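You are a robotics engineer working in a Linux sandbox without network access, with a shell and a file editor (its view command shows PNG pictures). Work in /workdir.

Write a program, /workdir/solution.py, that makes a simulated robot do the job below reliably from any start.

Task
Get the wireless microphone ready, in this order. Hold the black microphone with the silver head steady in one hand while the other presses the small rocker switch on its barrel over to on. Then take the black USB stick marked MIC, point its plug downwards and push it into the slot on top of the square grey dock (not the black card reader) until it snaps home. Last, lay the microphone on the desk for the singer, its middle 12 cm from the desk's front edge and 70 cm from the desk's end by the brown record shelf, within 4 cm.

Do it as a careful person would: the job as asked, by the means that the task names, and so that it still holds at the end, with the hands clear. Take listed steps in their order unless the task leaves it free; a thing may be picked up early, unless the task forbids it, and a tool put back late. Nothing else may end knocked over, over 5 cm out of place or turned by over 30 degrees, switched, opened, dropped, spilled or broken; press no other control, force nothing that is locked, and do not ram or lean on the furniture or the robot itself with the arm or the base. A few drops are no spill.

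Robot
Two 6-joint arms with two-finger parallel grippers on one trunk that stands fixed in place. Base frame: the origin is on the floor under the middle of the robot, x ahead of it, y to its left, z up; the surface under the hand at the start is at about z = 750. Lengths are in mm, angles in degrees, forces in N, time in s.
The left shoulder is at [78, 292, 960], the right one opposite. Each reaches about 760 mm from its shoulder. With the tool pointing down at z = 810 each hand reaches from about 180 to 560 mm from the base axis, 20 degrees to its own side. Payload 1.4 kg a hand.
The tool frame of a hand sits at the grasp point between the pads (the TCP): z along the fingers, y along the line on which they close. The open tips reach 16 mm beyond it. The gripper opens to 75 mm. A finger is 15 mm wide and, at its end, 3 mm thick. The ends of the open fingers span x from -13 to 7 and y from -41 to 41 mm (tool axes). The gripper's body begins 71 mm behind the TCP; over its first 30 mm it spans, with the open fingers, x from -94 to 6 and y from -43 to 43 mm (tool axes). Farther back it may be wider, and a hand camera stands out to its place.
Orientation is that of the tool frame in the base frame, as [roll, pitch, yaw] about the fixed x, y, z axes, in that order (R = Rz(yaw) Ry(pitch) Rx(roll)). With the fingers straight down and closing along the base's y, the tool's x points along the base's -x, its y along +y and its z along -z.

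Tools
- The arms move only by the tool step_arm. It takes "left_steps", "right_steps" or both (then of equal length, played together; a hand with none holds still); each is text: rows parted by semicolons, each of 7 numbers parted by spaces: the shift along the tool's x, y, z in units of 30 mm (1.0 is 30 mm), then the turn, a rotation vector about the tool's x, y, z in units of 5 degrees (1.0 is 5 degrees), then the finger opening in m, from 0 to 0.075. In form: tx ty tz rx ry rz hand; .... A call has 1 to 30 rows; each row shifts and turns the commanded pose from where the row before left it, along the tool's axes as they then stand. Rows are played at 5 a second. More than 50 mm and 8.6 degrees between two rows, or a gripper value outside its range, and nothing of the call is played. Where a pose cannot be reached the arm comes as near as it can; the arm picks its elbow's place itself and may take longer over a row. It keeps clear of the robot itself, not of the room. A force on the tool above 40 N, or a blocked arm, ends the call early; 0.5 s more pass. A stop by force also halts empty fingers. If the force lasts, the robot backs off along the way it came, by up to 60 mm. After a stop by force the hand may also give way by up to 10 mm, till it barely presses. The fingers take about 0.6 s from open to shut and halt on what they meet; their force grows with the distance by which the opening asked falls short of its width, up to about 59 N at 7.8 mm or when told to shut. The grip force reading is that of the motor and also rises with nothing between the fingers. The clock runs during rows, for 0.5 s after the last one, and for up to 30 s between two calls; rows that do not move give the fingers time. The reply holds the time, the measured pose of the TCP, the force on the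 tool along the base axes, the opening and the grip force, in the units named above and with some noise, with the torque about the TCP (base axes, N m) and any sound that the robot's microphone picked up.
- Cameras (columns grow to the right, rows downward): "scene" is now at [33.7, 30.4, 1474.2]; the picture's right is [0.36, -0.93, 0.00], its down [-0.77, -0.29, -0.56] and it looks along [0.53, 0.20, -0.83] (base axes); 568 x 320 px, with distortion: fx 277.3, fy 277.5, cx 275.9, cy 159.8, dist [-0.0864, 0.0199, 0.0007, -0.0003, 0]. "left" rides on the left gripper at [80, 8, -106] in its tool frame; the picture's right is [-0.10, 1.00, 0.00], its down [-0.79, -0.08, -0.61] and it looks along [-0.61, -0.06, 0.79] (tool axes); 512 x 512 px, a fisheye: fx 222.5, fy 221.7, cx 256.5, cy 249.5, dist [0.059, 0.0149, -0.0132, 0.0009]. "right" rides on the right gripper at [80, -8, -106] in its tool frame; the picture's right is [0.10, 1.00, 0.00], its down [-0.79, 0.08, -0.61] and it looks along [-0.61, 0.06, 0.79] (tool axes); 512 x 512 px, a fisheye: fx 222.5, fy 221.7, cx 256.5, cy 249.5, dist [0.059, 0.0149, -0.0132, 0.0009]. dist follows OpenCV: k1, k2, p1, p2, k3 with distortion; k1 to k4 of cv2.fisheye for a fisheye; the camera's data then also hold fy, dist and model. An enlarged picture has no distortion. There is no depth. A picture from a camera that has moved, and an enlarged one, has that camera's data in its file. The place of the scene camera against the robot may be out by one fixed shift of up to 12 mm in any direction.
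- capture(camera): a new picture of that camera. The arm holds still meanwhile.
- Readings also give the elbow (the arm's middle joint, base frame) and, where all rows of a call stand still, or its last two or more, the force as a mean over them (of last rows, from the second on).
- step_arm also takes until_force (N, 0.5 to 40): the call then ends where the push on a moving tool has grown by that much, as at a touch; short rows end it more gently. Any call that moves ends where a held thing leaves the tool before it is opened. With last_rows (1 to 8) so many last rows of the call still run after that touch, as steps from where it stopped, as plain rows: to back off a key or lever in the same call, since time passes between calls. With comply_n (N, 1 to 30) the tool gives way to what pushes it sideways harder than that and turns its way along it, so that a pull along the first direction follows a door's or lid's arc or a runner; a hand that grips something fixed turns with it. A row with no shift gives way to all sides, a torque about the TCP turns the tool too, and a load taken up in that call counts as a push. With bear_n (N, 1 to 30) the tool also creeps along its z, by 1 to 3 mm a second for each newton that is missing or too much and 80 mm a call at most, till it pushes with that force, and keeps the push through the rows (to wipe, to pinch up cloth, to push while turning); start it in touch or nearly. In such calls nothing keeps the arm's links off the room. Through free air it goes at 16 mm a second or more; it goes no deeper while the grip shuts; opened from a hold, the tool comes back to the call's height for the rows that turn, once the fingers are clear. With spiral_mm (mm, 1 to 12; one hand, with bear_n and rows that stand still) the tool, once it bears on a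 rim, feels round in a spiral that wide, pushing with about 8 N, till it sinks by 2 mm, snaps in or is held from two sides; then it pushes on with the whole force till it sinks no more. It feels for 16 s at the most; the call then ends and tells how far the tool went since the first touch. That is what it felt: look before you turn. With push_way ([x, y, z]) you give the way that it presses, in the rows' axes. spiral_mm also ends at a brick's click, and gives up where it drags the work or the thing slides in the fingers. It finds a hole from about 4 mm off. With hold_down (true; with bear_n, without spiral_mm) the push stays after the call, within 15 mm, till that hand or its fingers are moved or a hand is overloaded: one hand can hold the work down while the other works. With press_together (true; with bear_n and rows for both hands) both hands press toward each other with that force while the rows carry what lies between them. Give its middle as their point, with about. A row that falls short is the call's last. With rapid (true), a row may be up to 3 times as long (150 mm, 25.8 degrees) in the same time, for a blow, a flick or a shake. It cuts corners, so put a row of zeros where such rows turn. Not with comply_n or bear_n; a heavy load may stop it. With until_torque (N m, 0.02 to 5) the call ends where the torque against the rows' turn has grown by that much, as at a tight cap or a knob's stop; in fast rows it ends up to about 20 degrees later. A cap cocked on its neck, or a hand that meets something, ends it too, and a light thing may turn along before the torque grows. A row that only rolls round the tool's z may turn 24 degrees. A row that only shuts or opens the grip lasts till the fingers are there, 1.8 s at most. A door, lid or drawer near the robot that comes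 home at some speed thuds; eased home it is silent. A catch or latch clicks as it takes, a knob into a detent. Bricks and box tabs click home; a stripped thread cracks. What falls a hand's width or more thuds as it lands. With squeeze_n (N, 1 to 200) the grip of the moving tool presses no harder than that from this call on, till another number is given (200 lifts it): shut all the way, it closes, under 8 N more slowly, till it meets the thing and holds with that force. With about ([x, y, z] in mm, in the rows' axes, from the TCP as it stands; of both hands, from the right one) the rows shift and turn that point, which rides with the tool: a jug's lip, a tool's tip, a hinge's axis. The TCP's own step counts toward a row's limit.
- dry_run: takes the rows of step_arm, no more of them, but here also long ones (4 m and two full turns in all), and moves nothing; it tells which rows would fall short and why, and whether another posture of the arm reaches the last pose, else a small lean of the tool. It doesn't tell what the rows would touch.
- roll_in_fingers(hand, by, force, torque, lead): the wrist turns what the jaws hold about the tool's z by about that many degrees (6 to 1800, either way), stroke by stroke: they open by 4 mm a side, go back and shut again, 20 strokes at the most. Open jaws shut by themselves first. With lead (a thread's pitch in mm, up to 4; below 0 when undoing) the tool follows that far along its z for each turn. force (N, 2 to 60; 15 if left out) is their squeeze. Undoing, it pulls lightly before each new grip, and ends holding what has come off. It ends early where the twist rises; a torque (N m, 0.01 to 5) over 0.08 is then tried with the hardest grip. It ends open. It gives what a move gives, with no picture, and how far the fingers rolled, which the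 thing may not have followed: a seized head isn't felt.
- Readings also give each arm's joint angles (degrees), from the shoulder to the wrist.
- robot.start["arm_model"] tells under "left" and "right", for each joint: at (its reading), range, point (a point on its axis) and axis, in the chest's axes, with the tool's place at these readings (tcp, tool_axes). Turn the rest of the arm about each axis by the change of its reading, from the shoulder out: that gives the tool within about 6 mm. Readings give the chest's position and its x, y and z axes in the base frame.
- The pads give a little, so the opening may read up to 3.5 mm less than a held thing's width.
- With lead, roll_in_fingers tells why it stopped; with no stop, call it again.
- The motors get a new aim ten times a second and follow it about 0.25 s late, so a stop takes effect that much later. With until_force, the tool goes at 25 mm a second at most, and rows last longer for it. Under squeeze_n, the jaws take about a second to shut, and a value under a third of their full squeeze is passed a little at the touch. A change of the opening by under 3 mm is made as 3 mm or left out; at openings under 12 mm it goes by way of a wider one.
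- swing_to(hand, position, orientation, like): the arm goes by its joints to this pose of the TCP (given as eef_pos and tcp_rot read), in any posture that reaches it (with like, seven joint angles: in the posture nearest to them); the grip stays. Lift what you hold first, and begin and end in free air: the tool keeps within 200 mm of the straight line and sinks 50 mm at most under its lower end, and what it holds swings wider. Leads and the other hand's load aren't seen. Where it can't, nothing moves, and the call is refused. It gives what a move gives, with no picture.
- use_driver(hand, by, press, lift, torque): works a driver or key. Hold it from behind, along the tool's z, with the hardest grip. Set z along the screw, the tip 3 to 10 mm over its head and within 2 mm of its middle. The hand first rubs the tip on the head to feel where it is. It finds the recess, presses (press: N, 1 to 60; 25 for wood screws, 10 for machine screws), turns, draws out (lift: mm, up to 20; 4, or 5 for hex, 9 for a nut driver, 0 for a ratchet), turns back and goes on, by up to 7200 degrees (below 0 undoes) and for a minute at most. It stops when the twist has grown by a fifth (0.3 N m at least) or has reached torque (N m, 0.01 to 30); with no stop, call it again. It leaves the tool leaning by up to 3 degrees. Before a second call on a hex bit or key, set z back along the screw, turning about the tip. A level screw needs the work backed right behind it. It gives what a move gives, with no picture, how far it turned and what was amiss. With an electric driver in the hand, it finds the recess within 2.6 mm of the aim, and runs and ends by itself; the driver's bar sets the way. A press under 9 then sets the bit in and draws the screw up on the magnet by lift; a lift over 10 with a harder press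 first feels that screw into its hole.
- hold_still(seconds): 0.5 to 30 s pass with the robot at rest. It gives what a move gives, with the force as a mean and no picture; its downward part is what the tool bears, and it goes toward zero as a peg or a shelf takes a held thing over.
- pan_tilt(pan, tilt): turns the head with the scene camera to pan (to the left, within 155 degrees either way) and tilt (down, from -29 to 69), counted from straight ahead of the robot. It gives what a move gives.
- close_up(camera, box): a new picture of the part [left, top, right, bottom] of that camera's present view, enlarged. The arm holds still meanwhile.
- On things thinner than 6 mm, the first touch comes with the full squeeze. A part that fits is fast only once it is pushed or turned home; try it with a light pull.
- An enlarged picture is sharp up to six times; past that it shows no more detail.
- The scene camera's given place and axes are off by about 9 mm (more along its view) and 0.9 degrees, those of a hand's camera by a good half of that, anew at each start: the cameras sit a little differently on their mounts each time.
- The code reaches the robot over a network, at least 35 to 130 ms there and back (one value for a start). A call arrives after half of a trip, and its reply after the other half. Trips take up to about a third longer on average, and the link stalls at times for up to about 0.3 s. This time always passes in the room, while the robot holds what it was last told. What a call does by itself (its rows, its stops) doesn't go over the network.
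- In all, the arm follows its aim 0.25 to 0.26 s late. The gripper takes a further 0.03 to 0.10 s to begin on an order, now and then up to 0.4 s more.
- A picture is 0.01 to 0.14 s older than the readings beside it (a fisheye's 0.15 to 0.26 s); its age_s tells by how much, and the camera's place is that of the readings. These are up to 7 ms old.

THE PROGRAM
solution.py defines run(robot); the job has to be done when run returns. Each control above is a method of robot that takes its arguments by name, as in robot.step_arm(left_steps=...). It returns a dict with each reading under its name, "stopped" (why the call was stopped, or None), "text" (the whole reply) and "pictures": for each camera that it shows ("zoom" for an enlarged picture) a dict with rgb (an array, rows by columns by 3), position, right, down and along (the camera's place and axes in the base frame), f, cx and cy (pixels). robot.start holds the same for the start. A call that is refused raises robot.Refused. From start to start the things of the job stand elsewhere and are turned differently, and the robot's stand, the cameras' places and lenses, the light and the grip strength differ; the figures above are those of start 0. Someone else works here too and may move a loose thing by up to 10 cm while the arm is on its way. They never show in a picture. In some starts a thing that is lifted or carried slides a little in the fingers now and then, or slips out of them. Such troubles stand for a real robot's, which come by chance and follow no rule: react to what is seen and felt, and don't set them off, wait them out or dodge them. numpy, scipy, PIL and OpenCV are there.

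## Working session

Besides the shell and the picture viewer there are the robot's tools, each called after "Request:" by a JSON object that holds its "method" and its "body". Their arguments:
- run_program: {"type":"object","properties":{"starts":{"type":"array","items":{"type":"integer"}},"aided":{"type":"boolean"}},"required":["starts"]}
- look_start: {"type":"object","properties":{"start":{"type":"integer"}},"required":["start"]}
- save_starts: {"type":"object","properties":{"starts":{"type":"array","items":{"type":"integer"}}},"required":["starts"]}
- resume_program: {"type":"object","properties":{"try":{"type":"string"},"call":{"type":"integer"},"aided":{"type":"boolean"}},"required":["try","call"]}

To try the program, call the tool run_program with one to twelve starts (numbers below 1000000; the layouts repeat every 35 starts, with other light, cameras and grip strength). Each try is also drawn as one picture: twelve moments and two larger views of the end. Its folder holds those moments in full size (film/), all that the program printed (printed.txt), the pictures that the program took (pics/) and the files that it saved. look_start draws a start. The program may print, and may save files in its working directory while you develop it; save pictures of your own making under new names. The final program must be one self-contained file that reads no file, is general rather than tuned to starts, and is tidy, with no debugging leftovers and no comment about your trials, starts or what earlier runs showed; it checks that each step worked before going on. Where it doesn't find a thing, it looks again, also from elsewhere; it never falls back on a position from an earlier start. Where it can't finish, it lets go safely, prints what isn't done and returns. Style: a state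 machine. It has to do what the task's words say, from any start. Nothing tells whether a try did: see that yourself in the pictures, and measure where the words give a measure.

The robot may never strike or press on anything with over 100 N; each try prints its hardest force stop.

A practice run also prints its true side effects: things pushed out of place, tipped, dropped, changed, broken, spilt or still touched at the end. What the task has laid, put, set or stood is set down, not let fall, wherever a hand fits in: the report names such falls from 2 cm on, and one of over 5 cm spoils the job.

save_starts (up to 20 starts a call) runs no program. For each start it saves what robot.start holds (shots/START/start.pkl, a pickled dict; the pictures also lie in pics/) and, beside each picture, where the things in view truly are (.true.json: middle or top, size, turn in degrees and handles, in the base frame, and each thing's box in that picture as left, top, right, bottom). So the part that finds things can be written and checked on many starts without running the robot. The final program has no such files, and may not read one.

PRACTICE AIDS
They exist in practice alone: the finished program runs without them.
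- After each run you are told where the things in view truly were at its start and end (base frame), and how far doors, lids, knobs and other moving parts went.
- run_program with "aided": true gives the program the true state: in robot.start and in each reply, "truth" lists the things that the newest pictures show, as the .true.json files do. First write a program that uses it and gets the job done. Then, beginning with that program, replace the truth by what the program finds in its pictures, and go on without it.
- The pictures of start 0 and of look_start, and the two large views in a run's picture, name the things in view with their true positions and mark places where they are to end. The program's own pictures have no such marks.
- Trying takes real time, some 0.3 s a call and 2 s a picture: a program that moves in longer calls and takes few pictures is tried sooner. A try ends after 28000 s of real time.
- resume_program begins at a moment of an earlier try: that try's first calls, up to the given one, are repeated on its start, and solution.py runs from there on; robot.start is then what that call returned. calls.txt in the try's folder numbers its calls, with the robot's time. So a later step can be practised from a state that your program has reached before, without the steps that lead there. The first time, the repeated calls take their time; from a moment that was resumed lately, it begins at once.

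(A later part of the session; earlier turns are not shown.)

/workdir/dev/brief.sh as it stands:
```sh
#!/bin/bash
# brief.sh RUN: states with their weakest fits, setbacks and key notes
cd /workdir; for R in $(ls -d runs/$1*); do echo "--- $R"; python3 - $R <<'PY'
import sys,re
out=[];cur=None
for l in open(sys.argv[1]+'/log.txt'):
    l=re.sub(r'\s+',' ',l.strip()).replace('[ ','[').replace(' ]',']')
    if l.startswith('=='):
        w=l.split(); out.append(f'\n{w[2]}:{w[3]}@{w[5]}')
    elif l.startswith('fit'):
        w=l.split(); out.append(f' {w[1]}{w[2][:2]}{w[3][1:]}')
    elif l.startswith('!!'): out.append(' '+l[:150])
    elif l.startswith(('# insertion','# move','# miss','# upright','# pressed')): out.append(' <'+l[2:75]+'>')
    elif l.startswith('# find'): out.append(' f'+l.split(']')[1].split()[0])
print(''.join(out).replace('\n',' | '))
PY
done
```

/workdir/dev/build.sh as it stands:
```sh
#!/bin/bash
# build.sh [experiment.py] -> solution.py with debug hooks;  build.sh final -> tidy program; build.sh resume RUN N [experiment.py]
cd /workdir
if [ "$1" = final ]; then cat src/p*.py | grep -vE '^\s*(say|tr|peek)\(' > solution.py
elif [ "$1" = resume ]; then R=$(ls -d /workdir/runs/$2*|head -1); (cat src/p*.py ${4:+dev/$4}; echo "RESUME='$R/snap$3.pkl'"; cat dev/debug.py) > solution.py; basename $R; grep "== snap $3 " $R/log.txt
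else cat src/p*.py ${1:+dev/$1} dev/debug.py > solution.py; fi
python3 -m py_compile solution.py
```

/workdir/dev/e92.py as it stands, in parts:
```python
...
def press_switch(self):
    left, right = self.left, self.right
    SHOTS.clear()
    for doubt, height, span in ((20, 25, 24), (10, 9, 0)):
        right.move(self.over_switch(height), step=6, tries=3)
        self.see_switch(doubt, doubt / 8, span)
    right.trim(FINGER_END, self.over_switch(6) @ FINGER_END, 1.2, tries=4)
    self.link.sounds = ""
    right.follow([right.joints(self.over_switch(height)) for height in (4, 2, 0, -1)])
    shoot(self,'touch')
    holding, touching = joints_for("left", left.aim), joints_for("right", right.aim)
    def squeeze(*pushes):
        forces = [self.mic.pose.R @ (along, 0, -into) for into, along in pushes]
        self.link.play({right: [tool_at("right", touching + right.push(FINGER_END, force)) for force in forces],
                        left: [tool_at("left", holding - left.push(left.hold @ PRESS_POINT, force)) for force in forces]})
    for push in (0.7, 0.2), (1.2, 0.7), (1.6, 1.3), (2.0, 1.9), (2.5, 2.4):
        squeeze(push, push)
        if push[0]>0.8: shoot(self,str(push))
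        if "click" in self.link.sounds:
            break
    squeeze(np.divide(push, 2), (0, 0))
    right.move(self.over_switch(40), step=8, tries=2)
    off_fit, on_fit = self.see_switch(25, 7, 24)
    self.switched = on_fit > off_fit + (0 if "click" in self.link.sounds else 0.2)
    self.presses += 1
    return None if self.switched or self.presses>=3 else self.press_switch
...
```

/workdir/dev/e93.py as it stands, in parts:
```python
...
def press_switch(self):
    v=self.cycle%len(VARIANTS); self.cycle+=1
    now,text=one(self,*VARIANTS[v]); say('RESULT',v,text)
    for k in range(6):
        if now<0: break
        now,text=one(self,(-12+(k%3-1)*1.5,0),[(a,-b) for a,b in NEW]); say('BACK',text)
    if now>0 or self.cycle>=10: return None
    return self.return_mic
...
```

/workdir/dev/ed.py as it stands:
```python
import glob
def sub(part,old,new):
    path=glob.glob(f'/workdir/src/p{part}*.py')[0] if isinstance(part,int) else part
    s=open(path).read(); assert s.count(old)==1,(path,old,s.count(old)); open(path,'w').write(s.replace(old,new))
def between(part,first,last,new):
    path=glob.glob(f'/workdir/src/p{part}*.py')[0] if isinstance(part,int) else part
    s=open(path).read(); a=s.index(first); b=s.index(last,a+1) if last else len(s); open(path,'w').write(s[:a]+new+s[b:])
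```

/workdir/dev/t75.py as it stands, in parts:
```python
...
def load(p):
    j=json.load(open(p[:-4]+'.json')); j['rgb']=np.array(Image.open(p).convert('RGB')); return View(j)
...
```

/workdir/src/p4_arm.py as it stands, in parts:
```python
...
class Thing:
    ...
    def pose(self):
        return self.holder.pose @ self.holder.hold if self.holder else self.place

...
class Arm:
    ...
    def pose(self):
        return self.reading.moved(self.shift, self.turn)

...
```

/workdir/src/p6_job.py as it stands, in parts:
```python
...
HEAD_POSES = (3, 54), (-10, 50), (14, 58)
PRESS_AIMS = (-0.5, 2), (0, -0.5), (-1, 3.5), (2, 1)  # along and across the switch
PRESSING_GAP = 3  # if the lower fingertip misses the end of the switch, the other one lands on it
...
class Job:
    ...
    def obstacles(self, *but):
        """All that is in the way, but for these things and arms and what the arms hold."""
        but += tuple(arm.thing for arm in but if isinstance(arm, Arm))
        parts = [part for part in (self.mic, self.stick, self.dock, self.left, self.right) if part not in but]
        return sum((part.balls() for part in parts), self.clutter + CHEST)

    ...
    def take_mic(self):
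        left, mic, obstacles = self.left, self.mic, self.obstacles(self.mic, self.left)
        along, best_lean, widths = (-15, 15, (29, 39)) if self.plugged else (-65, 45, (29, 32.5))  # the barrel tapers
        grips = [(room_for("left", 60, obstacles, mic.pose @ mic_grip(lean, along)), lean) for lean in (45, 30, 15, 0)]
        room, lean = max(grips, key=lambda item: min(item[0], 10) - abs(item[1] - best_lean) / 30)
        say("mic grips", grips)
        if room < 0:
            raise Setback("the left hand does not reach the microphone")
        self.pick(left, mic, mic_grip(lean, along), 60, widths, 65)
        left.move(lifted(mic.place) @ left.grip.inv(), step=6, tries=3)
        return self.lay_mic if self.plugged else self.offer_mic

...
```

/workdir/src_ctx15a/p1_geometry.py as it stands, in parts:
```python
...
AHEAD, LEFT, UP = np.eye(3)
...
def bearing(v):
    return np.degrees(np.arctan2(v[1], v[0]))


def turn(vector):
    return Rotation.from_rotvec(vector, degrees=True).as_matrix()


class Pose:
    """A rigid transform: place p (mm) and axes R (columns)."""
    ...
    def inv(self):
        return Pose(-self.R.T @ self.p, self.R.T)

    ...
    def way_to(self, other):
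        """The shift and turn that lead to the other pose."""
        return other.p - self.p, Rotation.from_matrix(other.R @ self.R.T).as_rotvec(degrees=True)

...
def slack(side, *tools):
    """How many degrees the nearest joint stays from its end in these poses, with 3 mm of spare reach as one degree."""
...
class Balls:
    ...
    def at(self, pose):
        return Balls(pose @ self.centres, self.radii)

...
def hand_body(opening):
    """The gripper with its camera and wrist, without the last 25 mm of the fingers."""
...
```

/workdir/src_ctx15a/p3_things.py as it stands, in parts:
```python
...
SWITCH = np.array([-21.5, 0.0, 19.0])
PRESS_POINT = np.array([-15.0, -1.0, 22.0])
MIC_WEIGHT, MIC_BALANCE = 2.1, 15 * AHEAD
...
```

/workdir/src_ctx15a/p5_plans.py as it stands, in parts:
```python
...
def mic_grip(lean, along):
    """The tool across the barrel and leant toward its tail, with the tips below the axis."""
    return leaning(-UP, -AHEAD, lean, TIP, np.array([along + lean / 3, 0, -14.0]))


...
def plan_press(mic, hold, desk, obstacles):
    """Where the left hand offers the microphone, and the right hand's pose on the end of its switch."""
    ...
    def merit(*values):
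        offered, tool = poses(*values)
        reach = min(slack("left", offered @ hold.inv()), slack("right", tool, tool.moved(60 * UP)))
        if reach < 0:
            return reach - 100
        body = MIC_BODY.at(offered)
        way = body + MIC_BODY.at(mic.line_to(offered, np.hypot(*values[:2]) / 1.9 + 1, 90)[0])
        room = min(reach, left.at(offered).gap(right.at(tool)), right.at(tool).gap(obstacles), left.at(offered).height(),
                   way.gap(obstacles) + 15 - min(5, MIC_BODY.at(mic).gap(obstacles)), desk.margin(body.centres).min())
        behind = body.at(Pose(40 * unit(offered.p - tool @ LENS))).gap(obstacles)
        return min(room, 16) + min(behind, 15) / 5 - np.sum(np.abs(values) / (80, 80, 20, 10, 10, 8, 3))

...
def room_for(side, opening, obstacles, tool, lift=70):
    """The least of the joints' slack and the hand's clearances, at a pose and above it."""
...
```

Request:
{"method": "run_program", "body": {"starts": [158,150,155], "aided": true}}

```text
start 158: the program ran to its end; ended at 1231 s after 746 calls; force stops 0; side effects: microphone is still touched; picture: runs/091_start158/film.png
truly, at the start (base frame, mm): wireless microphone middle [557.0, 137.0, 772.0], turned -135.0 degrees; microphone switch middle [552.0, 159.0, 787.0], turned to -10.0 degrees (shut -10.0, open 10.0); usb dock middle [605.0, -49.0, 764.0], turned -61.0 degrees; desk front top [173.0, -315.0, 750.0], turned -135.0 degrees; pitch wheel middle [417.0, -368.0, 790.0], turned to -0.0 degrees (shut -40.0, open 40.0); modulation wheel middle [396.0, -389.0, 790.0], turned to -0.0 degrees (shut 0.0, open 80.0); volume slider middle [374.0, -412.0, 813.0], slid to 22.0 (shut 0.0, open 44.0); octave down button middle [461.0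, -409.0, 807.0], slid to -0.0 (shut 0.0, open 2.0); octave up button middle [440.0, -431.0, 807.0], slid to -0.0 (shut 0.0, open 2.0); first octave c key middle [358.0, -442.0, 799.0], turned to -0.0 degrees (shut 0.0, open 3.0); midi keyboard power switch middle [418.0, -454.0, 808.0], turned to 10.0 degrees (shut -10.0, open 10.0); first octave d key middle [341.0, -462.0, 799.0], turned to -0.0 degrees (shut 0.0, open 3.0); first octave c sharp key middle [373.0, -473.0, 804.0], turned to -0.0 degrees (shut 0.0, open 3.0); first octave e key middle [322.0, -480.0, 799.0], turned to -0.0 degrees (shut 0.0, open 3.0); first octave d sharp key middle [353.0, -494.0, 804.0], turned to -0.0 degrees (shut 0.0, open 3.0); first octave f key middle [307.0, -493.0, 799.0], turned to -0.0 degrees (shut 0.0, open 3.0)
truly, at the end (base frame, mm): wireless microphone middle [485.0, 9.0, 803.0], turned 15.0 degrees; microphone switch middle [472.0, 28.0, 819.0], turned to -10.0 degrees (shut -10.0, open 10.0); usb dock middle [605.0, -49.0, 764.0], turned -61.0 degrees; desk front top [173.0, -315.0, 750.0], turned -135.0 degrees; microphone receiver middle [445.0, 21.0, 754.0], turned -135.0 degrees; reader cord middle [643.0, -1.0, 766.0]; card reader middle [658.0, 49.0, 763.0], turned -135.0 degrees; usb stick middle [580.0, -204.0, 754.0], turned -65.0 degrees; usb stick middle [620.0, -224.0, 754.0], turned -57.0 degrees; memory card middle [811.0, 25.0, 751.0], turned -125.0 degrees; usb stick middle [617.0, -270.0, 754.0], turned -35.0 degrees; memory card middle [852.0, 51.0, 751.0], turned -150.0 degrees; top drawer unit drawer middle [787.0, 104.0, 503.0], slid to 0.0 (shut 0.0, open 455.0)
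truly, parts that move: microphone switch turns from -10 (shut) to 10 (open) degrees: -10 at the start, -10 to 10 on the way, -10 at the end; pitch wheel turns from -40 (shut) to 40 (open) degrees: -0 at the start, -0 to -0 on the way, -0 at the end; modulation wheel turns from 0 (shut) to 80 (open) degrees: -0 at the start, -0 to -0 on the way, -0 at the end; volume slider slides from 0 (shut) to 44 (open) mm: 22 at the start, 22 to 22 on the way, 22 at the end; octave down button slides from 0 (shut) to 2 (open) mm: -0 at the start, -0 to -0 on the way, -0 at the end; octave up button slides from 0 (shut) to 2 (open) mm: -0 at the start, -0 to -0 on the way, -0 at the end; first octave c key turns from 0 (shut) to 3 (open) degrees: -0 at the start, -0 to -0 on the way, -0 at the end; midi keyboard power switch turns from -10 (shut) to 10 (open) degrees: 10 at the start, 10 to 10 on the way, 10 at the end
take_mic: a move fell short: stopped in row 7 (left hand): the held thing left the tool; the commanded pose is now the measured one
NOT done: switch the microphone on
NOT done: plug the MIC stick into the dock
NOT done: lay the microphone at the singer's place

start 150: the program ran to its end; ended at 1141 s after 829 calls; force stops 0; side effects: microphone is still touched; picture: runs/091_start150/film.png
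truly, at the start (base frame, mm): wireless microphone middle [522.0, 101.0, 772.0], turned -135.0 degrees; microphone switch middle [516.0, 124.0, 787.0], turned to -10.0 degrees (shut -10.0, open 10.0); usb dock middle [549.0, -119.0, 764.0], turned -49.0 degrees; pitch wheel middle [382.0, -403.0, 790.0], turned to -0.0 degrees (shut -40.0, open 40.0); modulation wheel middle [361.0, -425.0, 790.0], turned to -0.0 degrees (shut 0.0, open 80.0); octave down button middle [425.0, -445.0, 807.0], slid to -0.0 (shut 0.0, open 2.0); volume slider middle [338.0, -447.0, 813.0], slid to 22.0 (shut 0.0, open 44.0); octave up button middle [405.0, -466.0, 807.0], slid to -0.0 (shut 0.0, open 2.0); usb stick middle [545.0, -240.0, 754.0], turned -65.0 degrees; midi keyboard power switch middle [382.0, -489.0, 808.0], turned to 10.0 degrees (shut -10.0, open 10.0); usb stick middle [561.0, -351.0, 754.0], turned -73.0 degrees; first octave c key middle [322.0, -477.0, 799.0], turned to -0.0 degrees (shut 0.0, open 3.0); usb stick middle [582.0, -306.0, 754.0], turned -35.0 degrees; usb stick middle [585.0, -259.0, 754.0], turned -57.0 degrees; first octave c sharp key middle [338.0, -508.0, 804.0], turned to -0.0 degrees (shut 0.0, open 3.0); first octave d key middle [305.0, -497.0, 799.0], turned to -0.0 degrees (shut 0.0, open 3.0)
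truly, at the end (base frame, mm): wireless microphone middle [349.0, -57.0, 805.0], turned -47.0 degrees; microphone switch middle [339.0, -37.0, 821.0], turned to 10.0 degrees (shut -10.0, open 10.0); usb dock middle [549.0, -119.0, 764.0], turned -49.0 degrees; microphone receiver middle [410.0, -14.0, 754.0], turned -135.0 degrees; reader cord middle [600.0, -65.0, 756.0]; card reader middle [628.0, 11.0, 763.0], turned -131.0 degrees; usb stick middle [545.0, -240.0, 754.0], turned -65.0 degrees; usb stick middle [585.0, -259.0, 754.0], turned -57.0 degrees; usb stick middle [582.0, -306.0, 754.0], turned -35.0 degrees; usb stick middle [561.0, -351.0, 754.0], turned -73.0 degrees
truly, parts that move: microphone switch turns from -10 (shut) to 10 (open) degrees: -10 at the start, -10 to 10 on the way, 10 at the end; pitch wheel turns from -40 (shut) to 40 (open) degrees: -0 at the start, -0 to -0 on the way, -0 at the end; modulation wheel turns from 0 (shut) to 80 (open) degrees: -0 at the start, -0 to -0 on the way, -0 at the end; octave down button slides from 0 (shut) to 2 (open) mm: -0 at the start, -0 to -0 on the way, -0 at the end; volume slider slides from 0 (shut) to 44 (open) mm: 22 at the start, 22 to 22 on the way, 22 at the end; octave up button slides from 0 (shut) to 2 (open) mm: -0 at the start, -0 to -0 on the way, -0 at the end; midi keyboard power switch turns from -10 (shut) to 10 (open) degrees: 10 at the start, 10 to 10 on the way, 10 at the end; first octave c key turns from 0 (shut) to 3 (open) degrees: -0 at the start, -0 to -0 on the way, -0 at the end
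NOT done: switch the microphone on
NOT done: plug the MIC stick into the dock
NOT done: lay the microphone at the singer's place

start 155: the program ran to its end; ended at 1538 s after 1058 calls; force stops 0; side effects: microphone is still touched; picture: runs/091_start155/film.png
truly, at the start (base frame, mm): wireless microphone middle [522.0, 101.0, 772.0], turned -135.0 degrees; microphone switch middle [516.0, 124.0, 787.0], turned to -10.0 degrees (shut -10.0, open 10.0); usb dock middle [604.0, -103.0, 766.0], turned 90.0 degrees; pitch wheel middle [382.0, -403.0, 790.0], turned to -0.0 degrees (shut -40.0, open 40.0); modulation wheel middle [361.0, -425.0, 790.0], turned to -0.0 degrees (shut 0.0, open 80.0); octave down button middle [425.0, -445.0, 807.0], slid to -0.0 (shut 0.0, open 2.0); volume slider middle [338.0, -447.0, 813.0], slid to 22.0 (shut 0.0, open 44.0); octave up button middle [405.0, -466.0, 807.0], slid to -0.0 (shut 0.0, open 2.0); usb stick middle [545.0, -240.0, 754.0], turned -65.0 degrees; midi keyboard power switch middle [382.0, -489.0, 808.0], turned to 10.0 degrees (shut -10.0, open 10.0); first octave c key middle [322.0, -477.0, 799.0], turned to -0.0 degrees (shut 0.0, open 3.0); usb stick middle [561.0, -351.0, 754.0], turned -73.0 degrees; usb stick middle [582.0, -306.0, 754.0], turned -35.0 degrees; usb stick middle [585.0, -259.0, 754.0], turned -57.0 degrees; first octave c sharp key middle [338.0, -508.0, 804.0], turned to -0.0 degrees (shut 0.0, open 3.0); first octave d key middle [305.0, -497.0, 799.0], turned to -0.0 degrees (shut 0.0, open 3.0)
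truly, at the end (base frame, mm): wireless microphone middle [475.0, -9.0, 789.0], turned 10.0 degrees; microphone switch middle [458.0, 10.0, 778.0], turned to 10.0 degrees (shut -10.0, open 10.0); usb dock middle [604.0, -103.0, 766.0], turned 89.0 degrees; desk front top [138.0, -350.0, 750.0], turned -135.0 degrees; microphone receiver middle [410.0, -14.0, 754.0], turned -135.0 degrees; card reader middle [635.0, 12.0, 763.0], turned -138.0 degrees; reader cord middle [587.0, -72.0, 754.0]; usb stick middle [545.0, -240.0, 754.0], turned -65.0 degrees; memory card middle [776.0, -11.0, 751.0], turned -125.0 degrees; usb stick middle [585.0, -259.0, 754.0], turned -57.0 degrees; memory card middle [816.0, 16.0, 751.0], turned -150.0 degrees; usb stick middle [582.0, -306.0, 754.0], turned -35.0 degrees; usb stick middle [561.0, -351.0, 754.0], turned -73.0 degrees; top drawer unit drawer middle [751.0, 69.0, 503.0], slid to 0.0 (shut 0.0, open 455.0); tape eject key middle [819.0, -247.0, 792.0], slid to -0.0 (shut 0.0, open 2.0); tape stop key middle [839.0, -228.0, 792.0], slid to -0.0 (shut 0.0, open 2.0)
truly, parts that move: microphone switch turns from -10 (shut) to 10 (open) degrees: -10 at the start, -10 to 10 on the way, 10 at the end; pitch wheel turns from -40 (shut) to 40 (open) degrees: -0 at the start, -0 to -0 on the way, -0 at the end; modulation wheel turns from 0 (shut) to 80 (open) degrees: -0 at the start, -0 to -0 on the way, -0 at the end; octave down button slides from 0 (shut) to 2 (open) mm: -0 at the start, -0 to -0 on the way, -0 at the end; volume slider slides from 0 (shut) to 44 (open) mm: 22 at the start, 22 to 22 on the way, 22 at the end; octave up button slides from 0 (shut) to 2 (open) mm: -0 at the start, -0 to -0 on the way, -0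 at the end; midi keyboard power switch turns from -10 (shut) to 10 (open) degrees: 10 at the start, 10 to 10 on the way, 10 at the end; first octave c key turns from 0 (shut) to 3 (open) degrees: -0 at the start, -0 to -0 on the way, -0 at the end
press_switch: a move fell short: stopped in row 1 (left hand): the held thing left the tool; the commanded pose is now the measured one
NOT done: switch the microphone on
NOT done: plug the MIC stick into the dock
NOT done: lay the microphone at the singer's place
```

```bash
cd /workdir; for r in runs/091*; do echo $r; grep -E "RESULT|!!" $r/log.txt | cut -c9-220 | sort -s -k1,1; grep -c BACK $r/log.txt; done
```

```text
runs/091_start150
 0 aim (-0.5, 2) landed [-0.6  2.2 -0.4] push (2.0, 1.9) click 10.0 now 10.0 pivot 2.1 [[-0.4, -1.6], [1.1, -1.9], [2.1, -2.4], [7.9, -5.8]]
 0 aim (-0.5, 2) landed [ 0.   0.6 -0.9] push (1.6, 1.3) click 10.0 now 10.0 pivot 2.3 [[0.3, -1.2], [1.6, -1.3], [5.9, -3.2]]
 1 aim (1, 0) landed [ 0.  -1.2 -0.9] push (2.3, 1.2) click 10.0 now 10.0 pivot 1.9 [[0.8, -1.1], [1.0, -2.0], [0.6, -2.4], [5.6, -4.6]]
 1 aim (1, 0) landed [ 0.9 -0.2  0.7] push (2.8, 2.6) click None now -10.0 pivot 4.0 [[3.0, -2.2], [3.1, -2.5], [5.0, -5.5], [5.9, -5.9], [8.3, -7.6], [13.5, -8.6]]
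 2 aim (-3.5, 0) landed [-3.  -0.1  0.2] push (1.9, 0.8) click 10.0 now 10.0 pivot 3.0 [[-2.7, -0.4], [-1.0, -1.4], [2.1, -4.6]]
 2 aim (-3.5, 0) landed [-2.6  0.5  0.3] push (2.8, 2.6) click 10.0 now 10.0 pivot 5.4 [[-1.8, -0.8], [-0.5, -2.7], [-0.2, -3.0], [0.1, -3.3], [2.1, -4.1], [8.9, -8.3]]
 3 aim (-3.5, 0) landed [-3.4 -0.6  0.2] push (2.5, 2.4) click None now -10.0 pivot 6.8 [[-2.6, -0.2], [-0.6, -2.8], [0.3, -3.0], [3.3, -4.6], [13.1, -9.8]]
 4 aim (-1, 0) landed [-0.7 -0.8 -1.4] push (2.8, 2.6) click 10.0 now 10.0 pivot 7.1 [[-0.4, -2.0], [0.1, -2.1], [0.9, -2.5], [1.8, -2.9], [3.0, -4.0], [14.2, -10.7]]
14
runs/091_start155
 0 aim (-0.5, 2) landed [-0.3 -0.2 -0.6] push (2.5, 2.4) click 10.0 now 10.0 pivot 5.4 [[0.3, -2.0], [1.4, -2.7], [2.0, -3.0], [2.6, -3.9], [10.1, -8.1]]
 1 aim (1, 0) landed [ 0.5 -0.6 -1.9] push (1.4, 0.5) click 10.0 now 10.0 pivot 0.6 [[0.2, -2.2], [3.3, -5.5]]
 1 aim (1, 0) landed [ 1.9 -0.1 -1.4] push (2.8, 2.6) click None now 10.0 pivot 7.3 [[2.7, -2.5], [4.0, -3.6], [5.7, -4.8], [7.1, -6.6], [13.7, -10.5], [19.0, -14.1]]
 2 aim (-3.5, 0) landed [-3.5 -0.3  0.1] push (1.9, 0.8) click 10.0 now 10.0 pivot 3.3 [[-3.0, -0.4], [-2.1, -0.8], [-0.4, -3.6]]
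 3 aim (-3.5, 0) landed [-5.  -0.1  0.9] push (2.5, 2.4) click 10.0 now 10.0 pivot 0.8 [[-4.1, 0.1], [-1.2, -1.6], [0.6, -3.0], [1.3, -3.2], [5.6, -5.8]]
 4 aim (-1, 0) landed [-1.  -0.2 -1.9] push (2.3, 1.2) click 10.0 now 10.0 pivot 1.9 [[-0.9, -3.4], [-0.2, -3.7], [-0.1, -3.6], [3.9, -6.9]]
_switch: a move fell short: stopped in row 1 (left hand): the held thing left the tool; the commanded pose is now the measured one
11
runs/091_start158
 0 aim (-0.5, 2) landed [-1.  -1.5 -0.5] push (2.5, 2.4) click None now -10.0 pivot 7.2 [[0.6, -1.3], [1.6, -1.4], [3.6, -2.2], [9.6, -4.6], [13.4, -8.6]]
 0 aim (-0.5, 2) landed [-2.5  4.4 -2.3] push (2.5, 2.4) click None now -10.0 pivot 5.8 [[-2.0, -2.7], [-1.2, -3.2], [1.1, -4.1], [10.4, -8.3], [15.5, -9.9]]
 1 aim (1, 0) landed [ 0.7  2.  -0.2] push (2.8, 2.6) click None now -10.0 pivot 9.7 [[0.8, -1.3], [1.9, -2.6], [2.8, -3.7], [5.7, -4.8], [12.6, -9.5], [20.2, -10.9]]
 1 aim (1, 0) landed [-1.  -0.  -1.9] push (2.8, 2.6) click None now -10.0 pivot 9.1 [[-0.6, -2.5], [-0.2, -2.8], [1.6, -4.0], [5.4, -6.2], [10.1, -10.3], [16.0, -12.7]]
 2 aim (-3.5, 0) landed [-4.3 -1.  -0.3] push (2.8, 2.6) click None now -10.0 pivot 8.2 [[-2.8, -1.0], [-2.1, -1.7], [0.6, -4.0], [1.6, -4.7], [5.6, -7.5], [15.0, -11.2]]
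 2 aim (-3.5, 0) landed [-4.7  0.4 -0.2] push (2.8, 2.6) click None now -10.0 pivot 6.0 [[-5.0, -0.9], [-1.7, -2.8], [-1.4, -3.4], [-0.6, -4.2], [7.1, -7.5], [10.8, -9.0]]
 3 aim (-3.5, 0) landed [-4.9  3.3 -0.7] push (2.5, 2.4) click None now -10.0 pivot 7.1 [[-3.8, -1.3], [-2.5, -2.3], [2.5, -4.9], [7.7, -7.9], [12.1, -11.3]]
 3 aim (-3.5, 0) landed [-4.6  1.8  0.2] push (2.5, 2.4) click 10.0 now 10.0 pivot 2.6 [[-4.2, -1.2], [-3.0, -1.6], [-1.7, -1.6], [8.0, -6.4], [10.3, -7.3]]
 4 aim (-1, 0) landed [-1.9  1.6 -3.1] push (2.8, 2.6) click None now -10.0 pivot 9.3 [[-0.8, -3.1], [0.5, -5.1], [1.8, -5.9], [2.8, -7.4], [11.4, -11.2], [16.1, -13.5]]
 4 aim (-1, 0) landed [-3.2 -0.  -0.7] push (2.8, 2.6) click None now -10.0 pivot 8.4 [[-2.2, -1.5], [-0.1, -3.1], [1.8, -4.8], [3.7, -6.4], [9.4, -9.9], [17.2, -14.8]]
mic: a move fell short: stopped in row 7 (left hand): the held thing left the tool; the commanded pose is now the measured one
1
```

```bash
cd /workdir
cat dev/lib.py; sed -n '/^def hand_body/,$p' src/p1*; ls dev/*.py | tail -80 | tr '\n' ' '
```

```text
import glob,sys
for _f in sorted(glob.glob('/workdir/src/p*.py')): exec(compile(open(_f).read(),_f,'exec'))
np.set_printoptions(precision=1,suppress=True,linewidth=200)
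def hand_body(opening):
    """The gripper with its camera and wrist, without the last 25 mm of the fingers."""
    chains = [((-44, 0, -105, 42), (-44, 0, -150, 34), 3), ((-44, 0, -180, 52), (-44, 0, -200, 52), 2),
              ((-10, 0, -115, 7), (70, 0, -115, 7), 8), ((88, -8, -116, 18), (88, 8, -116, 18), 2)]
    for sign in (-1, 1):
        near, far = sign * (opening / 2 + 4), sign * (opening / 2 + 13)
        chains += [((-4, near, -10, 5), (-7, far, -66, 14), 6), ((-26, near, -10, 5), (-68, far, -64, 13), 7),
                   ((-7, far, -70, 14), (-82, far, -70, 14), 6), ((-7, sign * 31, -80, 14), (-82, sign * 31, -80, 14), 6)]
    return Balls.along(*chains)
dev/t15.py dev/t16.py dev/t17.py dev/t18.py dev/t19.py dev/t2.py dev/t20.py dev/t21.py dev/t22.py dev/t23.py dev/t24.py dev/t25.py dev/t26.py dev/t27.py dev/t28.py dev/t29.py dev/t3.py dev/t30.py dev/t31.py dev/t32.py dev/t33.py dev/t34.py dev/t35.py dev/t36.py dev/t37.py dev/t38.py dev/t39.py dev/t4.py dev/t40.py dev/t41.py dev/t42.py dev/t43.py dev/t44.py dev/t45.py dev/t46.py dev/t47.py dev/t48.py dev/t49.py dev/t5.py dev/t50.py dev/t51.py dev/t52.py dev/t53.py dev/t54.py dev/t55.py dev/t56.py dev/t57.py dev/t58.py dev/t59.py dev/t6.py dev/t60.py dev/t61.py dev/t62.py dev/t63.py dev/t64.py dev/t65.py dev/t66.py dev/t67.py dev/t68.py dev/t7.py dev/t73.py dev/t74.py dev/t75.py dev/t8.py dev/t82.py dev/t9.py dev/t90.py dev/t91.py dev/t92.py dev/t93.py dev/t94.py dev/t95.py dev/t96.py dev/t97.py dev/t98.py dev/views.py dev/vis.py dev/xlib.py dev/xp.py dev/zooms.py 
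```

```bash
cd /workdir/dev && export OMP_NUM_THREADS=1 OPENBLAS_NUM_THREADS=1; grep -l "Unpickler\|snap" t*.py | tail -3; cat > snaps.py <<'EOF'
import pickle,glob,sys,__main__
from lib import *
import lib
class _U(pickle.Unpickler):
    def persistent_load(self,k): return None if k=='robot' else getattr(lib,k)
    def find_class(self,m,n):
        return getattr(lib,n) if hasattr(lib,n) and isinstance(getattr(lib,n),type) and m.split('.')[0] not in('numpy','scipy') else super().find_class(m,n)
lib.say=lambda *a:None
def snap(run,n):
    R=sorted(glob.glob(f'/workdir/runs/{run}*'))[0]
    return _U(open(f'{R}/snap{n}.pkl','rb')).load()
EOF
cat > t99.py <<'EOF'
from snaps import *
for run in ('089_start158','089_start150','089_start153','089_start159','089_start151','089_start154'):
    job,name=snap(run,3); mic=job.mic; obstacles=job.obstacles(mic,job.left)
    for along,lean in ((-65,45),(-55,45),(-47,45),(-40,45),(-42,52)):
        grip=mic_grip(lean,along); room=room_for('left',60,obstacles,mic.pose@grip)
        hold=grip.inv()@Pose(R=turn(job.roll*AHEAD))
        job.left.thing=mic
        off,press=plan_press(mic.place,hold,job.desk,job.obstacles(job.left,job.right)); job.left.thing=None
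        t=off.inv()@press
        gap=hand_body(32).at(off@hold.inv()).gap(hand_body(3).at(press))
        print(run[-3:],along,lean,'room',round(room),'z',t.R[:,2].round(2).tolist(),'tilt',round(np.degrees(np.arctan2(-t.R[0,2],-t.R[2,2]))),'gap',round(gap),'slack',round(slack('right',press)),round(slack('left',off@hold.inv())),'shift',mic.place.way_to(off)[0],round(bearing(off.R[:,0])-bearing(mic.place.R[:,0])))
EOF
time python3 t99.py
```

```text
t75.py
t82.py
t91.py
158 -65 45 room 25 z [-0.4, 0.0, -0.91] tilt 24 gap 17 slack 26 30 shift [ -99.9 -127.7   40. ] -6
158 -55 45 room 25 z [-0.5, 0.0, -0.86] tilt 30 gap 17 slack 24 31 shift [-108.9 -106.6   40. ] -5
158 -47 45 room 26 z [-0.65, 0.0, -0.76] tilt 41 gap 17 slack 22 38 shift [-85.2 -52.   40. ] -27
158 -40 45 room 26 z [-0.7, 0.17, -0.7] tilt 45 gap 15 slack 20 41 shift [-77.7 -64.9  40. ] -6
158 -42 52 room 7 z [-0.45, 0.0, -0.89] tilt 27 gap 11 slack 17 36 shift [-174.2 -169.3   40. ] -4
150 -65 45 room 22 z [-0.39, 0.03, -0.92] tilt 23 gap 16 slack 23 37 shift [-94.5 -96.2  40. ] -13
150 -55 45 room 23 z [-0.49, 0.0, -0.87] tilt 29 gap 16 slack 23 30 shift [-70.1 -69.9  40. ] 1
150 -47 45 room 23 z [-0.59, 0.0, -0.81] tilt 36 gap 16 slack 23 40 shift [-95.9 -75.7  40. ] -14
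150 -40 45 room 24 z [-0.7, 0.11, -0.7] tilt 45 gap 14 slack 21 45 shift [-65.7 -49.2  40. ] -11
150 -42 52 room 5 z [-0.44, 0.01, -0.9] tilt 26 gap 11 slack 25 33 shift [-173.3 -155.6   40. ] -1
153 -65 45 room 22 z [-0.43, 0.01, -0.9] tilt 26 gap 21 slack 23 40 shift [-81.7 -74.5  40. ] -2
153 -55 45 room 23 z [-0.49, 0.01, -0.87] tilt 29 gap 16 slack 22 46 shift [-94.6 -94.8  40. ] -5
153 -47 45 room 23 z [-0.6, 0.01, -0.8] tilt 37 gap 16 slack 23 43 shift [-59.6 -49.1  40. ] -6
153 -40 45 room 24 z [-0.7, 0.11, -0.7] tilt 45 gap 14 slack 20 39 shift [-10.   -0.9  40. ] -3
153 -42 52 room 5 z [-0.47, 0.02, -0.88] tilt 28 gap 12 slack 14 35 shift [-91.3 -41.1  40. ] -21
159 -65 45 room 22 z [-0.42, 0.01, -0.91] tilt 25 gap 20 slack 24 30 shift [ -78.7 -142.7   40. ] -2
159 -55 45 room 23 z [-0.6, 0.0, -0.8] tilt 37 gap 24 slack 24 47 shift [ -70.1 -200.    40. ] -18
159 -47 45 room 23 z [-0.57, 0.01, -0.82] tilt 35 gap 16 slack 24 28 shift [-78.1 -92.6  40. ] -7
159 -40 45 room 24 z [-0.7, 0.05, -0.71] tilt 45 gap 14 slack 20 48 shift [ -74.  -144.1   40. ] -11
159 -42 52 room 5 z [-0.42, -0.0, -0.91] tilt 25 gap 9 slack 19 25 shift [-164.3 -168.7   40. ] -1
151 -65 45 room 25 z [-0.42, 0.01, -0.91] tilt 25 gap 19 slack 24 24 shift [ -82.4 -101.    40. ] -11
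151 -55 45 room 25 z [-0.49, 0.02, -0.87] tilt 29 gap 17 slack 25 19 shift [-81.  -63.3  40. ] -7
151 -47 45 room 26 z [-0.63, 0.02, -0.78] tilt 39 gap 16 slack 22 36 shift [-89.9 -62.5  40. ] -22
151 -40 45 room 26 z [-0.71, 0.06, -0.71] tilt 45 gap 12 slack 18 28 shift [-47.4 -28.5  40. ] -8
151 -42 52 room 7 z [-0.42, 0.0, -0.91] tilt 25 gap 10 slack 31 19 shift [-170.8 -160.5   40. ] 1
154 -65 45 room 22 z [-0.38, -0.01, -0.92] tilt 22 gap 16 slack 23 36 shift [ -90.9 -102.9   40. ] -4
154 -55 45 room 22 z [-0.48, -0.0, -0.88] tilt 29 gap 16 slack 23 38 shift [-57.7 -90.5  40. ] 0
154 -47 45 room 23 z [-0.6, -0.0, -0.8] tilt 37 gap 16 slack 24 44 shift [-79.7 -95.3  40. ] -11
154 -40 45 room 23 z [-0.71, 0.05, -0.71] tilt 45 gap 13 slack 20 41 shift [-64.6 -42.6  40. ] -9
154 -42 52 room 5 z [-0.39, -0.0, -0.92] tilt 23 gap 6 slack 13 42 shift [ -59.8 -133.7   40. ] -4
real	0m27.133s
user	0m26.585s
sys	0m0.472s
```

```bash
cd /workdir/dev && cat > /tmp/ed1.py <<'EOF'
from ed import *
sub(6,'''(-65, 45, (29, 32.5))''','''(-52, 45, (29.5, 33.2))''')
sub(5,'''room = min(reach, left.at(offered).gap(right.at(tool)), ''','''room = min(reach, left.at(offered).gap(right.at(tool)) + 4, ''')
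sub(6,'''PRESS_AIMS = (-0.5, 2), (0, -0.5), (-1, 3.5), (2, 1)  # along and across the switch''','''PRESS_AIMS = (-3.5, 0.5), (-1, 0), (-4.5, 2), (-2, -1.5)  # along and across the switch''')
sub(6,'''for push in (0.7, 0.2), (1.2, 0.7), (1.6, 1.3), (2.0, 1.9), (2.5, 2.4):''','''for push in (0.8, 0.2), (1.4, 0.5), (1.9, 0.8), (2.4, 1.2), (2.8, 1.8), (3.0, 2.6):''')
EOF
PYTHONPATH=. python3 /tmp/ed1.py && cd .. && sed -i 's/^VARIANTS=.*/NEW=((0.8,0.2),(1.4,0.5),(1.9,0.8),(2.4,1.2),(2.8,1.8),(3.0,2.6)); VARIANTS=[((-3.5,0.5),NEW),((-1,0),NEW)]/; s/self.cycle>=10/self.cycle>=4/' dev/e93.py && dev/build.sh resume 089_start158 3 e93.py
```

```text
089_start158
== snap 3 take_mic call 22 t 46.5
```

Request:
{"method": "resume_program", "body": {"try": "089_start158", "call": 22, "aided": true}}

```text
start 158: the program ran to its end; ended at 595 s after 443 calls; force stops 0; side effects: microphone is still touched; picture: runs/092_start158/film.png
truly, at the start (base frame, mm): wireless microphone middle [557.0, 137.0, 772.0], turned -135.0 degrees; microphone switch middle [552.0, 159.0, 787.0], turned to -10.0 degrees (shut -10.0, open 10.0); usb dock middle [605.0, -49.0, 764.0], turned -61.0 degrees; desk front top [173.0, -315.0, 750.0], turned -135.0 degrees; pitch wheel middle [417.0, -368.0, 790.0], turned to -0.0 degrees (shut -40.0, open 40.0); modulation wheel middle [396.0, -389.0, 790.0], turned to -0.0 degrees (shut 0.0, open 80.0); volume slider middle [374.0, -412.0, 813.0], slid to 22.0 (shut 0.0, open 44.0); octave down button middle [461.0, -409.0, 807.0], slid to -0.0 (shut 0.0, open 2.0); octave up button middle [440.0, -431.0, 807.0], slid to -0.0 (shut 0.0, open 2.0); first octave c key middle [358.0, -442.0, 799.0], turned to -0.0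 degrees (shut 0.0, open 3.0); midi keyboard power switch middle [418.0, -454.0, 808.0], turned to 10.0 degrees (shut -10.0, open 10.0); first octave d key middle [341.0, -462.0, 799.0], turned to -0.0 degrees (shut 0.0, open 3.0); first octave c sharp key middle [373.0, -473.0, 804.0], turned to -0.0 degrees (shut 0.0, open 3.0); first octave e key middle [322.0, -480.0, 799.0], turned to -0.0 degrees (shut 0.0, open 3.0); first octave d sharp key middle [353.0, -494.0, 804.0], turned to -0.0 degrees (shut 0.0, open 3.0); first octave f key middle [307.0, -493.0, 799.0], turned to -0.0 degrees (shut 0.0, open 3.0)
truly, at the end (base frame, mm): wireless microphone middle [478.0, -15.0, 801.0], turned -5.0 degrees; microphone switch middle [466.0, 7.0, 814.0], turned to 10.0 degrees (shut -10.0, open 10.0); usb dock middle [605.0, -49.0, 764.0], turned -61.0 degrees; desk front top [173.0, -315.0, 750.0], turned -135.0 degrees; microphone receiver middle [445.0, 21.0, 754.0], turned -135.0 degrees; reader cord middle [643.0, -1.0, 766.0]; card reader middle [658.0, 49.0, 763.0], turned -135.0 degrees; usb stick middle [580.0, -204.0, 754.0], turned -65.0 degrees; usb stick middle [620.0, -224.0, 754.0], turned -57.0 degrees; usb stick middle [617.0, -270.0, 754.0], turned -35.0 degrees; memory card middle [811.0, 25.0, 751.0], turned -125.0 degrees; usb stick middle [597.0, -316.0, 754.0], turned -73.0 degrees; pitch wheel middle [417.0, -368.0, 790.0], turned to -0.0 degrees (shut -40.0, open 40.0); memory card middle [852.0, 51.0, 751.0], turned -150.0 degrees; modulation wheel middle [396.0, -389.0, 790.0], turned to -0.0 degrees (shut 0.0, open 80.0); volume slider middle [374.0, -412.0, 813.0], slid to 22.0 (shut 0.0, open 44.0)
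truly, parts that move: microphone switch turns from -10 (shut) to 10 (open) degrees: -10 at the start, -10 to 10 on the way, 10 at the end; pitch wheel turns from -40 (shut) to 40 (open) degrees: -0 at the start, -0 to -0 on the way, -0 at the end; modulation wheel turns from 0 (shut) to 80 (open) degrees: -0 at the start, -0 to -0 on the way, -0 at the end; volume slider slides from 0 (shut) to 44 (open) mm: 22 at the start, 22 to 22 on the way, 22 at the end; octave down button slides from 0 (shut) to 2 (open) mm: -0 at the start, -0 to -0 on the way, -0 at the end; octave up button slides from 0 (shut) to 2 (open) mm: -0 at the start, -0 to -0 on the way, -0 at the end; first octave c key turns from 0 (shut) to 3 (open) degrees: -0 at the start, -0 to -0 on the way, -0 at the end; midi keyboard power switch turns from -10 (shut) to 10 (open) degrees: 10 at the start, 10 to 10 on the way, 10 at the end
press_switch: a move fell short: stopped in row 2 (left hand): the arm was blocked (hand on the other arm); the commanded pose is now the measured one
NOT done: switch the microphone on
NOT done: plug the MIC stick into the dock
NOT done: lay the microphone at the singer's place
```

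```bash
cd /workdir; for r in runs/092*; do echo $r; grep -E "RESULT|!!|BACK" $r/log.txt | cut -c1-220; done; dev/brief.sh 092 | cut -c1-900; grep -o "o3[0-9.]*/" runs/092*/log.txt | sort | uniq -c
```

```text
runs/092_start158
# RESULT 0 aim (-3.5, 0.5) landed [-4.2 -0.   3. ] push (1.4, 0.5) click 10.0 now 10.0 pivot 3.3 [[-3.8, 2.1], [-2.3, -0.8]]
# BACK aim (-13.5, 0) landed [-13.3  -1.    0.8] push (3.0, -2.6) click -10.0 now -10.0 pivot -1.4 [[-14.1, 0.3], [-14.3, -0.0], [-14.6, -0.1], [-14.9, -0.5], [-16.0, 0.0], [-21.1, -1.7]]
# RESULT 1 aim (-1, 0) landed [-0.8  1.7  2.4] push (2.8, 1.8) click 10.0 now 10.0 pivot 1.8 [[0.5, 1.0], [1.4, -0.2], [1.8, -0.6], [2.0, -0.8], [5.4, -2.7]]
# BACK aim (-13.5, 0) landed [-9.6  0.6  6.8] push (3.0, -2.6) click None now 10.0 pivot -1.5 [[-9.5, 6.5], [-9.8, 6.3], [-10.0, 5.8], [-10.4, 5.7], [-11.1, 5.8], [-12.1, 5.6]]
# BACK aim (-12.0, 0) landed [-9.9  0.7  6.6] push (3.0, -2.6) click None now 10.0 pivot -1.6 [[-9.7, 6.2], [-9.6, 6.0], [-11.0, 6.3], [-11.6, 6.1], [-12.6, 6.1], [-14.7, 5.8]]
# BACK aim (-10.5, 0) landed [-9.8  5.   6.8] push (3.0, -2.6) click None now 10.0 pivot -0.2 [[-10.0, 5.8], [-10.4, 5.6], [-10.8, 5.7], [-11.6, 5.3], [-12.1, 5.4], [-13.0, 5.2]]
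!! press_switch: a move fell short: stopped in row 2 (left hand): the arm was blocked (hand on the other arm); the commanded pose is now the measured one
# RESULT 0 aim (-3.5, 0.5) landed [-3.4 -1.   0.6] push (3.0, 2.6) click None now 10.0 pivot 3.9 [[-3.1, 0.2], [-2.0, -0.1], [-1.4, -0.7], [-0.7, -0.8], [5.6, -3.9], [7.5, -4.2]]
# BACK aim (-13.5, 0) landed [-11.8   0.4   5.3] push (3.0, -2.6) click None now 10.0 pivot 2.5 [[-11.6, 4.3], [-11.9, 3.4], [-11.6, 0.1], [-12.0, -0.2], [-12.3, -0.4], [-12.9, -0.2]]
# BACK aim (-12.0, 0) landed [-12.8   0.1   5.8] push (3.0, -2.6) click None now 10.0 pivot 0.1 [[-12.1, 5.4], [-12.2, 5.1], [-13.1, 5.1], [-14.5, 5.0], [-15.8, 4.8], [-16.9, 4.9]]
# BACK aim (-10.5, 0) landed [-10.5  -0.3   4.5] push (3.0, -2.6) click None now 10.0 pivot -1.5 [[-11.1, 4.2], [-11.9, 3.9], [-12.4, 3.7], [-13.8, 4.1], [-15.3, 4.0], [-16.7, 3.8]]
# BACK aim (-13.5, 0) landed [-12.4   1.    6.9] push (3.0, -2.6) click None now 10.0 pivot 1.5 [[-12.4, 6.4], [-12.8, 6.2], [-13.3, 6.0], [-14.6, 6.0], [-15.8, 6.0], [-17.4, 6.0]]
# BACK aim (-12.0, 0) landed [-11.7   0.5   5.5] push (3.0, -2.6) click None now 10.0 pivot 0.8 [[-11.5, 5.2], [-12.4, 4.8], [-12.8, 4.8], [-13.9, 4.2], [-15.0, 4.3], [-16.2, 3.8]]
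# BACK aim (-10.5, 0) landed [-11.    0.4   5.7] push (3.0, -2.6) click None now 10.0 pivot 0.5 [[-11.3, 5.3], [-12.0, 5.1], [-13.1, 4.9], [-14.0, 4.7], [-15.9, 5.0], [-17.4, 5.0]]
--- runs/092_start158
 | 0:take_mic@22 0mi.98 1mi.94 2mi.92 3mi.92 4of.91 5on.51 | 1:press_switch@43 6mi.88 7of.98 8on.50 9mi.82 10of.95 11on.47 12mi.94 13of.47 14on.89 15mi.93 16of.59 17on.94 18mi.87 19of.71 20on.92 21mi.92 22of.88 23on.41 | 2:return_mic@88 | 3:survey@100 f0.92 f0.98 f0.92 | 4:gauge_cameras@106 | 5:take_mic@106 24mi.98 25mi.94 26mi.91 27mi.90 28of.84 29on.52 | 6:press_switch@129 30mi.86 31of.89 32on.46 33mi.81 34of.93 35on.39 36mi.93 37of.49 38on.90 39mi.91 40of.50 41on.90 42mi.84 43of.57 44on.94 45mi.89 46of.53 47on.89 48mi.89 49of.50 50on.89 51mi.87 52of.55 53on.95 54mi.93 55of.49 56on.85 57mi.93 58of.53 59on.87 60mi.88 61of.57 62on.95 63mi.92 64of.55 65on.83 66mi.96 67of.54 68on.87 69mi.92 70of.61 71on.94 !! press_switch: a move fell short: stopped in row 2 (left hand): the arm was blocked (hand on the other arm); the commanded pose is now the measured  | 7:recover@251 | 8:survey@263 f0.9
     98 o32.2/
     15 o32.5/
      2 o36.2/
```

```bash
cd /workdir/dev && cat > /tmp/ed1.py <<'EOF'
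from ed import *
sub(6,'''(-52, 45, (29.5, 33.2))''','''(-53, 45, (29.5, 33.4))''')
sub(5,'''left.at(offered).gap(right.at(tool)) + 4, ''','''left.at(offered).gap(right.at(tool)) + 1, ''')
sub(6,'''PRESS_AIMS = (-3.5, 0.5), (-1, 0), (-4.5, 2), (-2, -1.5)''','''PRESS_AIMS = (0, 0.5), (3, 0), (-1, 2), (1.5, -1.5)''')
sub(3,'''PRESS_POINT = np.array([-15.0, -1.0, 22.0])''','''PRESS_POINT = np.array([-19.0, -1.0, 23.5])''')
EOF
PYTHONPATH=. python3 /tmp/ed1.py
cat goals.py; python3 goals.py 085 089 | tail -24; grep -E "^# (scale|goal|find mic)" ../runs/089_start156/log.txt
```

```text
import sys,glob,re,numpy as np
E=[]
for run in sys.argv[1:]:
  for R in sorted(glob.glob(f'/workdir/runs/{run}*')):
    try: text=open(R+'/log.txt').read()
    except: continue
    m=re.search(r'# find microphone .*?array\(\[(.*?)\]',text); g=re.search(r'# goal \[(.*?)\]',text); t=re.search(r'T microphone \[(.*?)\]',text)
    if not(m and g): continue
    t=t or m
    m,g,t=(np.array(x[1].replace(',',' ').split(),float)[:2] for x in (m,g,t))
    e=g-m+(157,183); a=np.array([[.707,.707],[.707,-.707]]); E.append(a@e)
    print(R.split('/')[-1].replace('_start','/'),np.round(a@(m-t)).astype(int),np.round(a@e).astype(int),end=' | ')
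print(); print(np.mean(E,0),np.std(E,0))
085/140 [0 0] [ 1 -1] | 085/141 [0 0] [-9  2] | 085/142 [0 0] [ 2 -2] | 085/143 [0 0] [-2  3] | 085/144 [0 0] [1 1] | 085/145 [0 0] [4 7] | 085/146 [0 0] [0 3] | 085/147 [0 0] [-3  0] | 085/148 [0 0] [2 1] | 085/149 [0 0] [7 3] | 089/150 [0 0] [ 3 -1] | 089/151 [0 0] [ 282 -654] | 089/152 [0 0] [ 8 -1] | 089/153 [0 0] [-1 -4] | 089/154 [0 0] [-4  8] | 089/155 [0 0] [1 4] | 089/156 [0 0] [23  2] | 089/157 [0 0] [-3  5] | 089/158 [0 0] [-7  6] | 089/159 [0 0] [3 1] | 
[ 15.451485 -30.857015] [ 61.41572097 142.93341466]
# find microphone [577. 158. 750.] 0.85 (array([572.5, 137.9, 771.5]), -69, 0)
# scale 1.0000632980543696
# goal [432.7 -30.4 750. ]
# find microphone [572.5 137.9 771.5] 0.86 (array([576.8, 140.9, 771.5]), -70, 0)
# goal [432.7 -30.4 750. ]
# find microphone [576.8 140.9 771.5] 0.84 (array([577.2, 140.5, 771.5]), -70, 0)
# goal [432.7 -30.4 750. ]
# find microphone [577.2 140.5 771.5] 0.84 (array([577.2, 140.3, 771.5]), -70, 0)
# goal [432.7 -30.4 750. ]
# find microphone [432.7 -30.4 771.5] 0.93 (array([433.6, -29.5, 771.5]), -70, 0)
# goal [432.7 -30.4 750. ]
```

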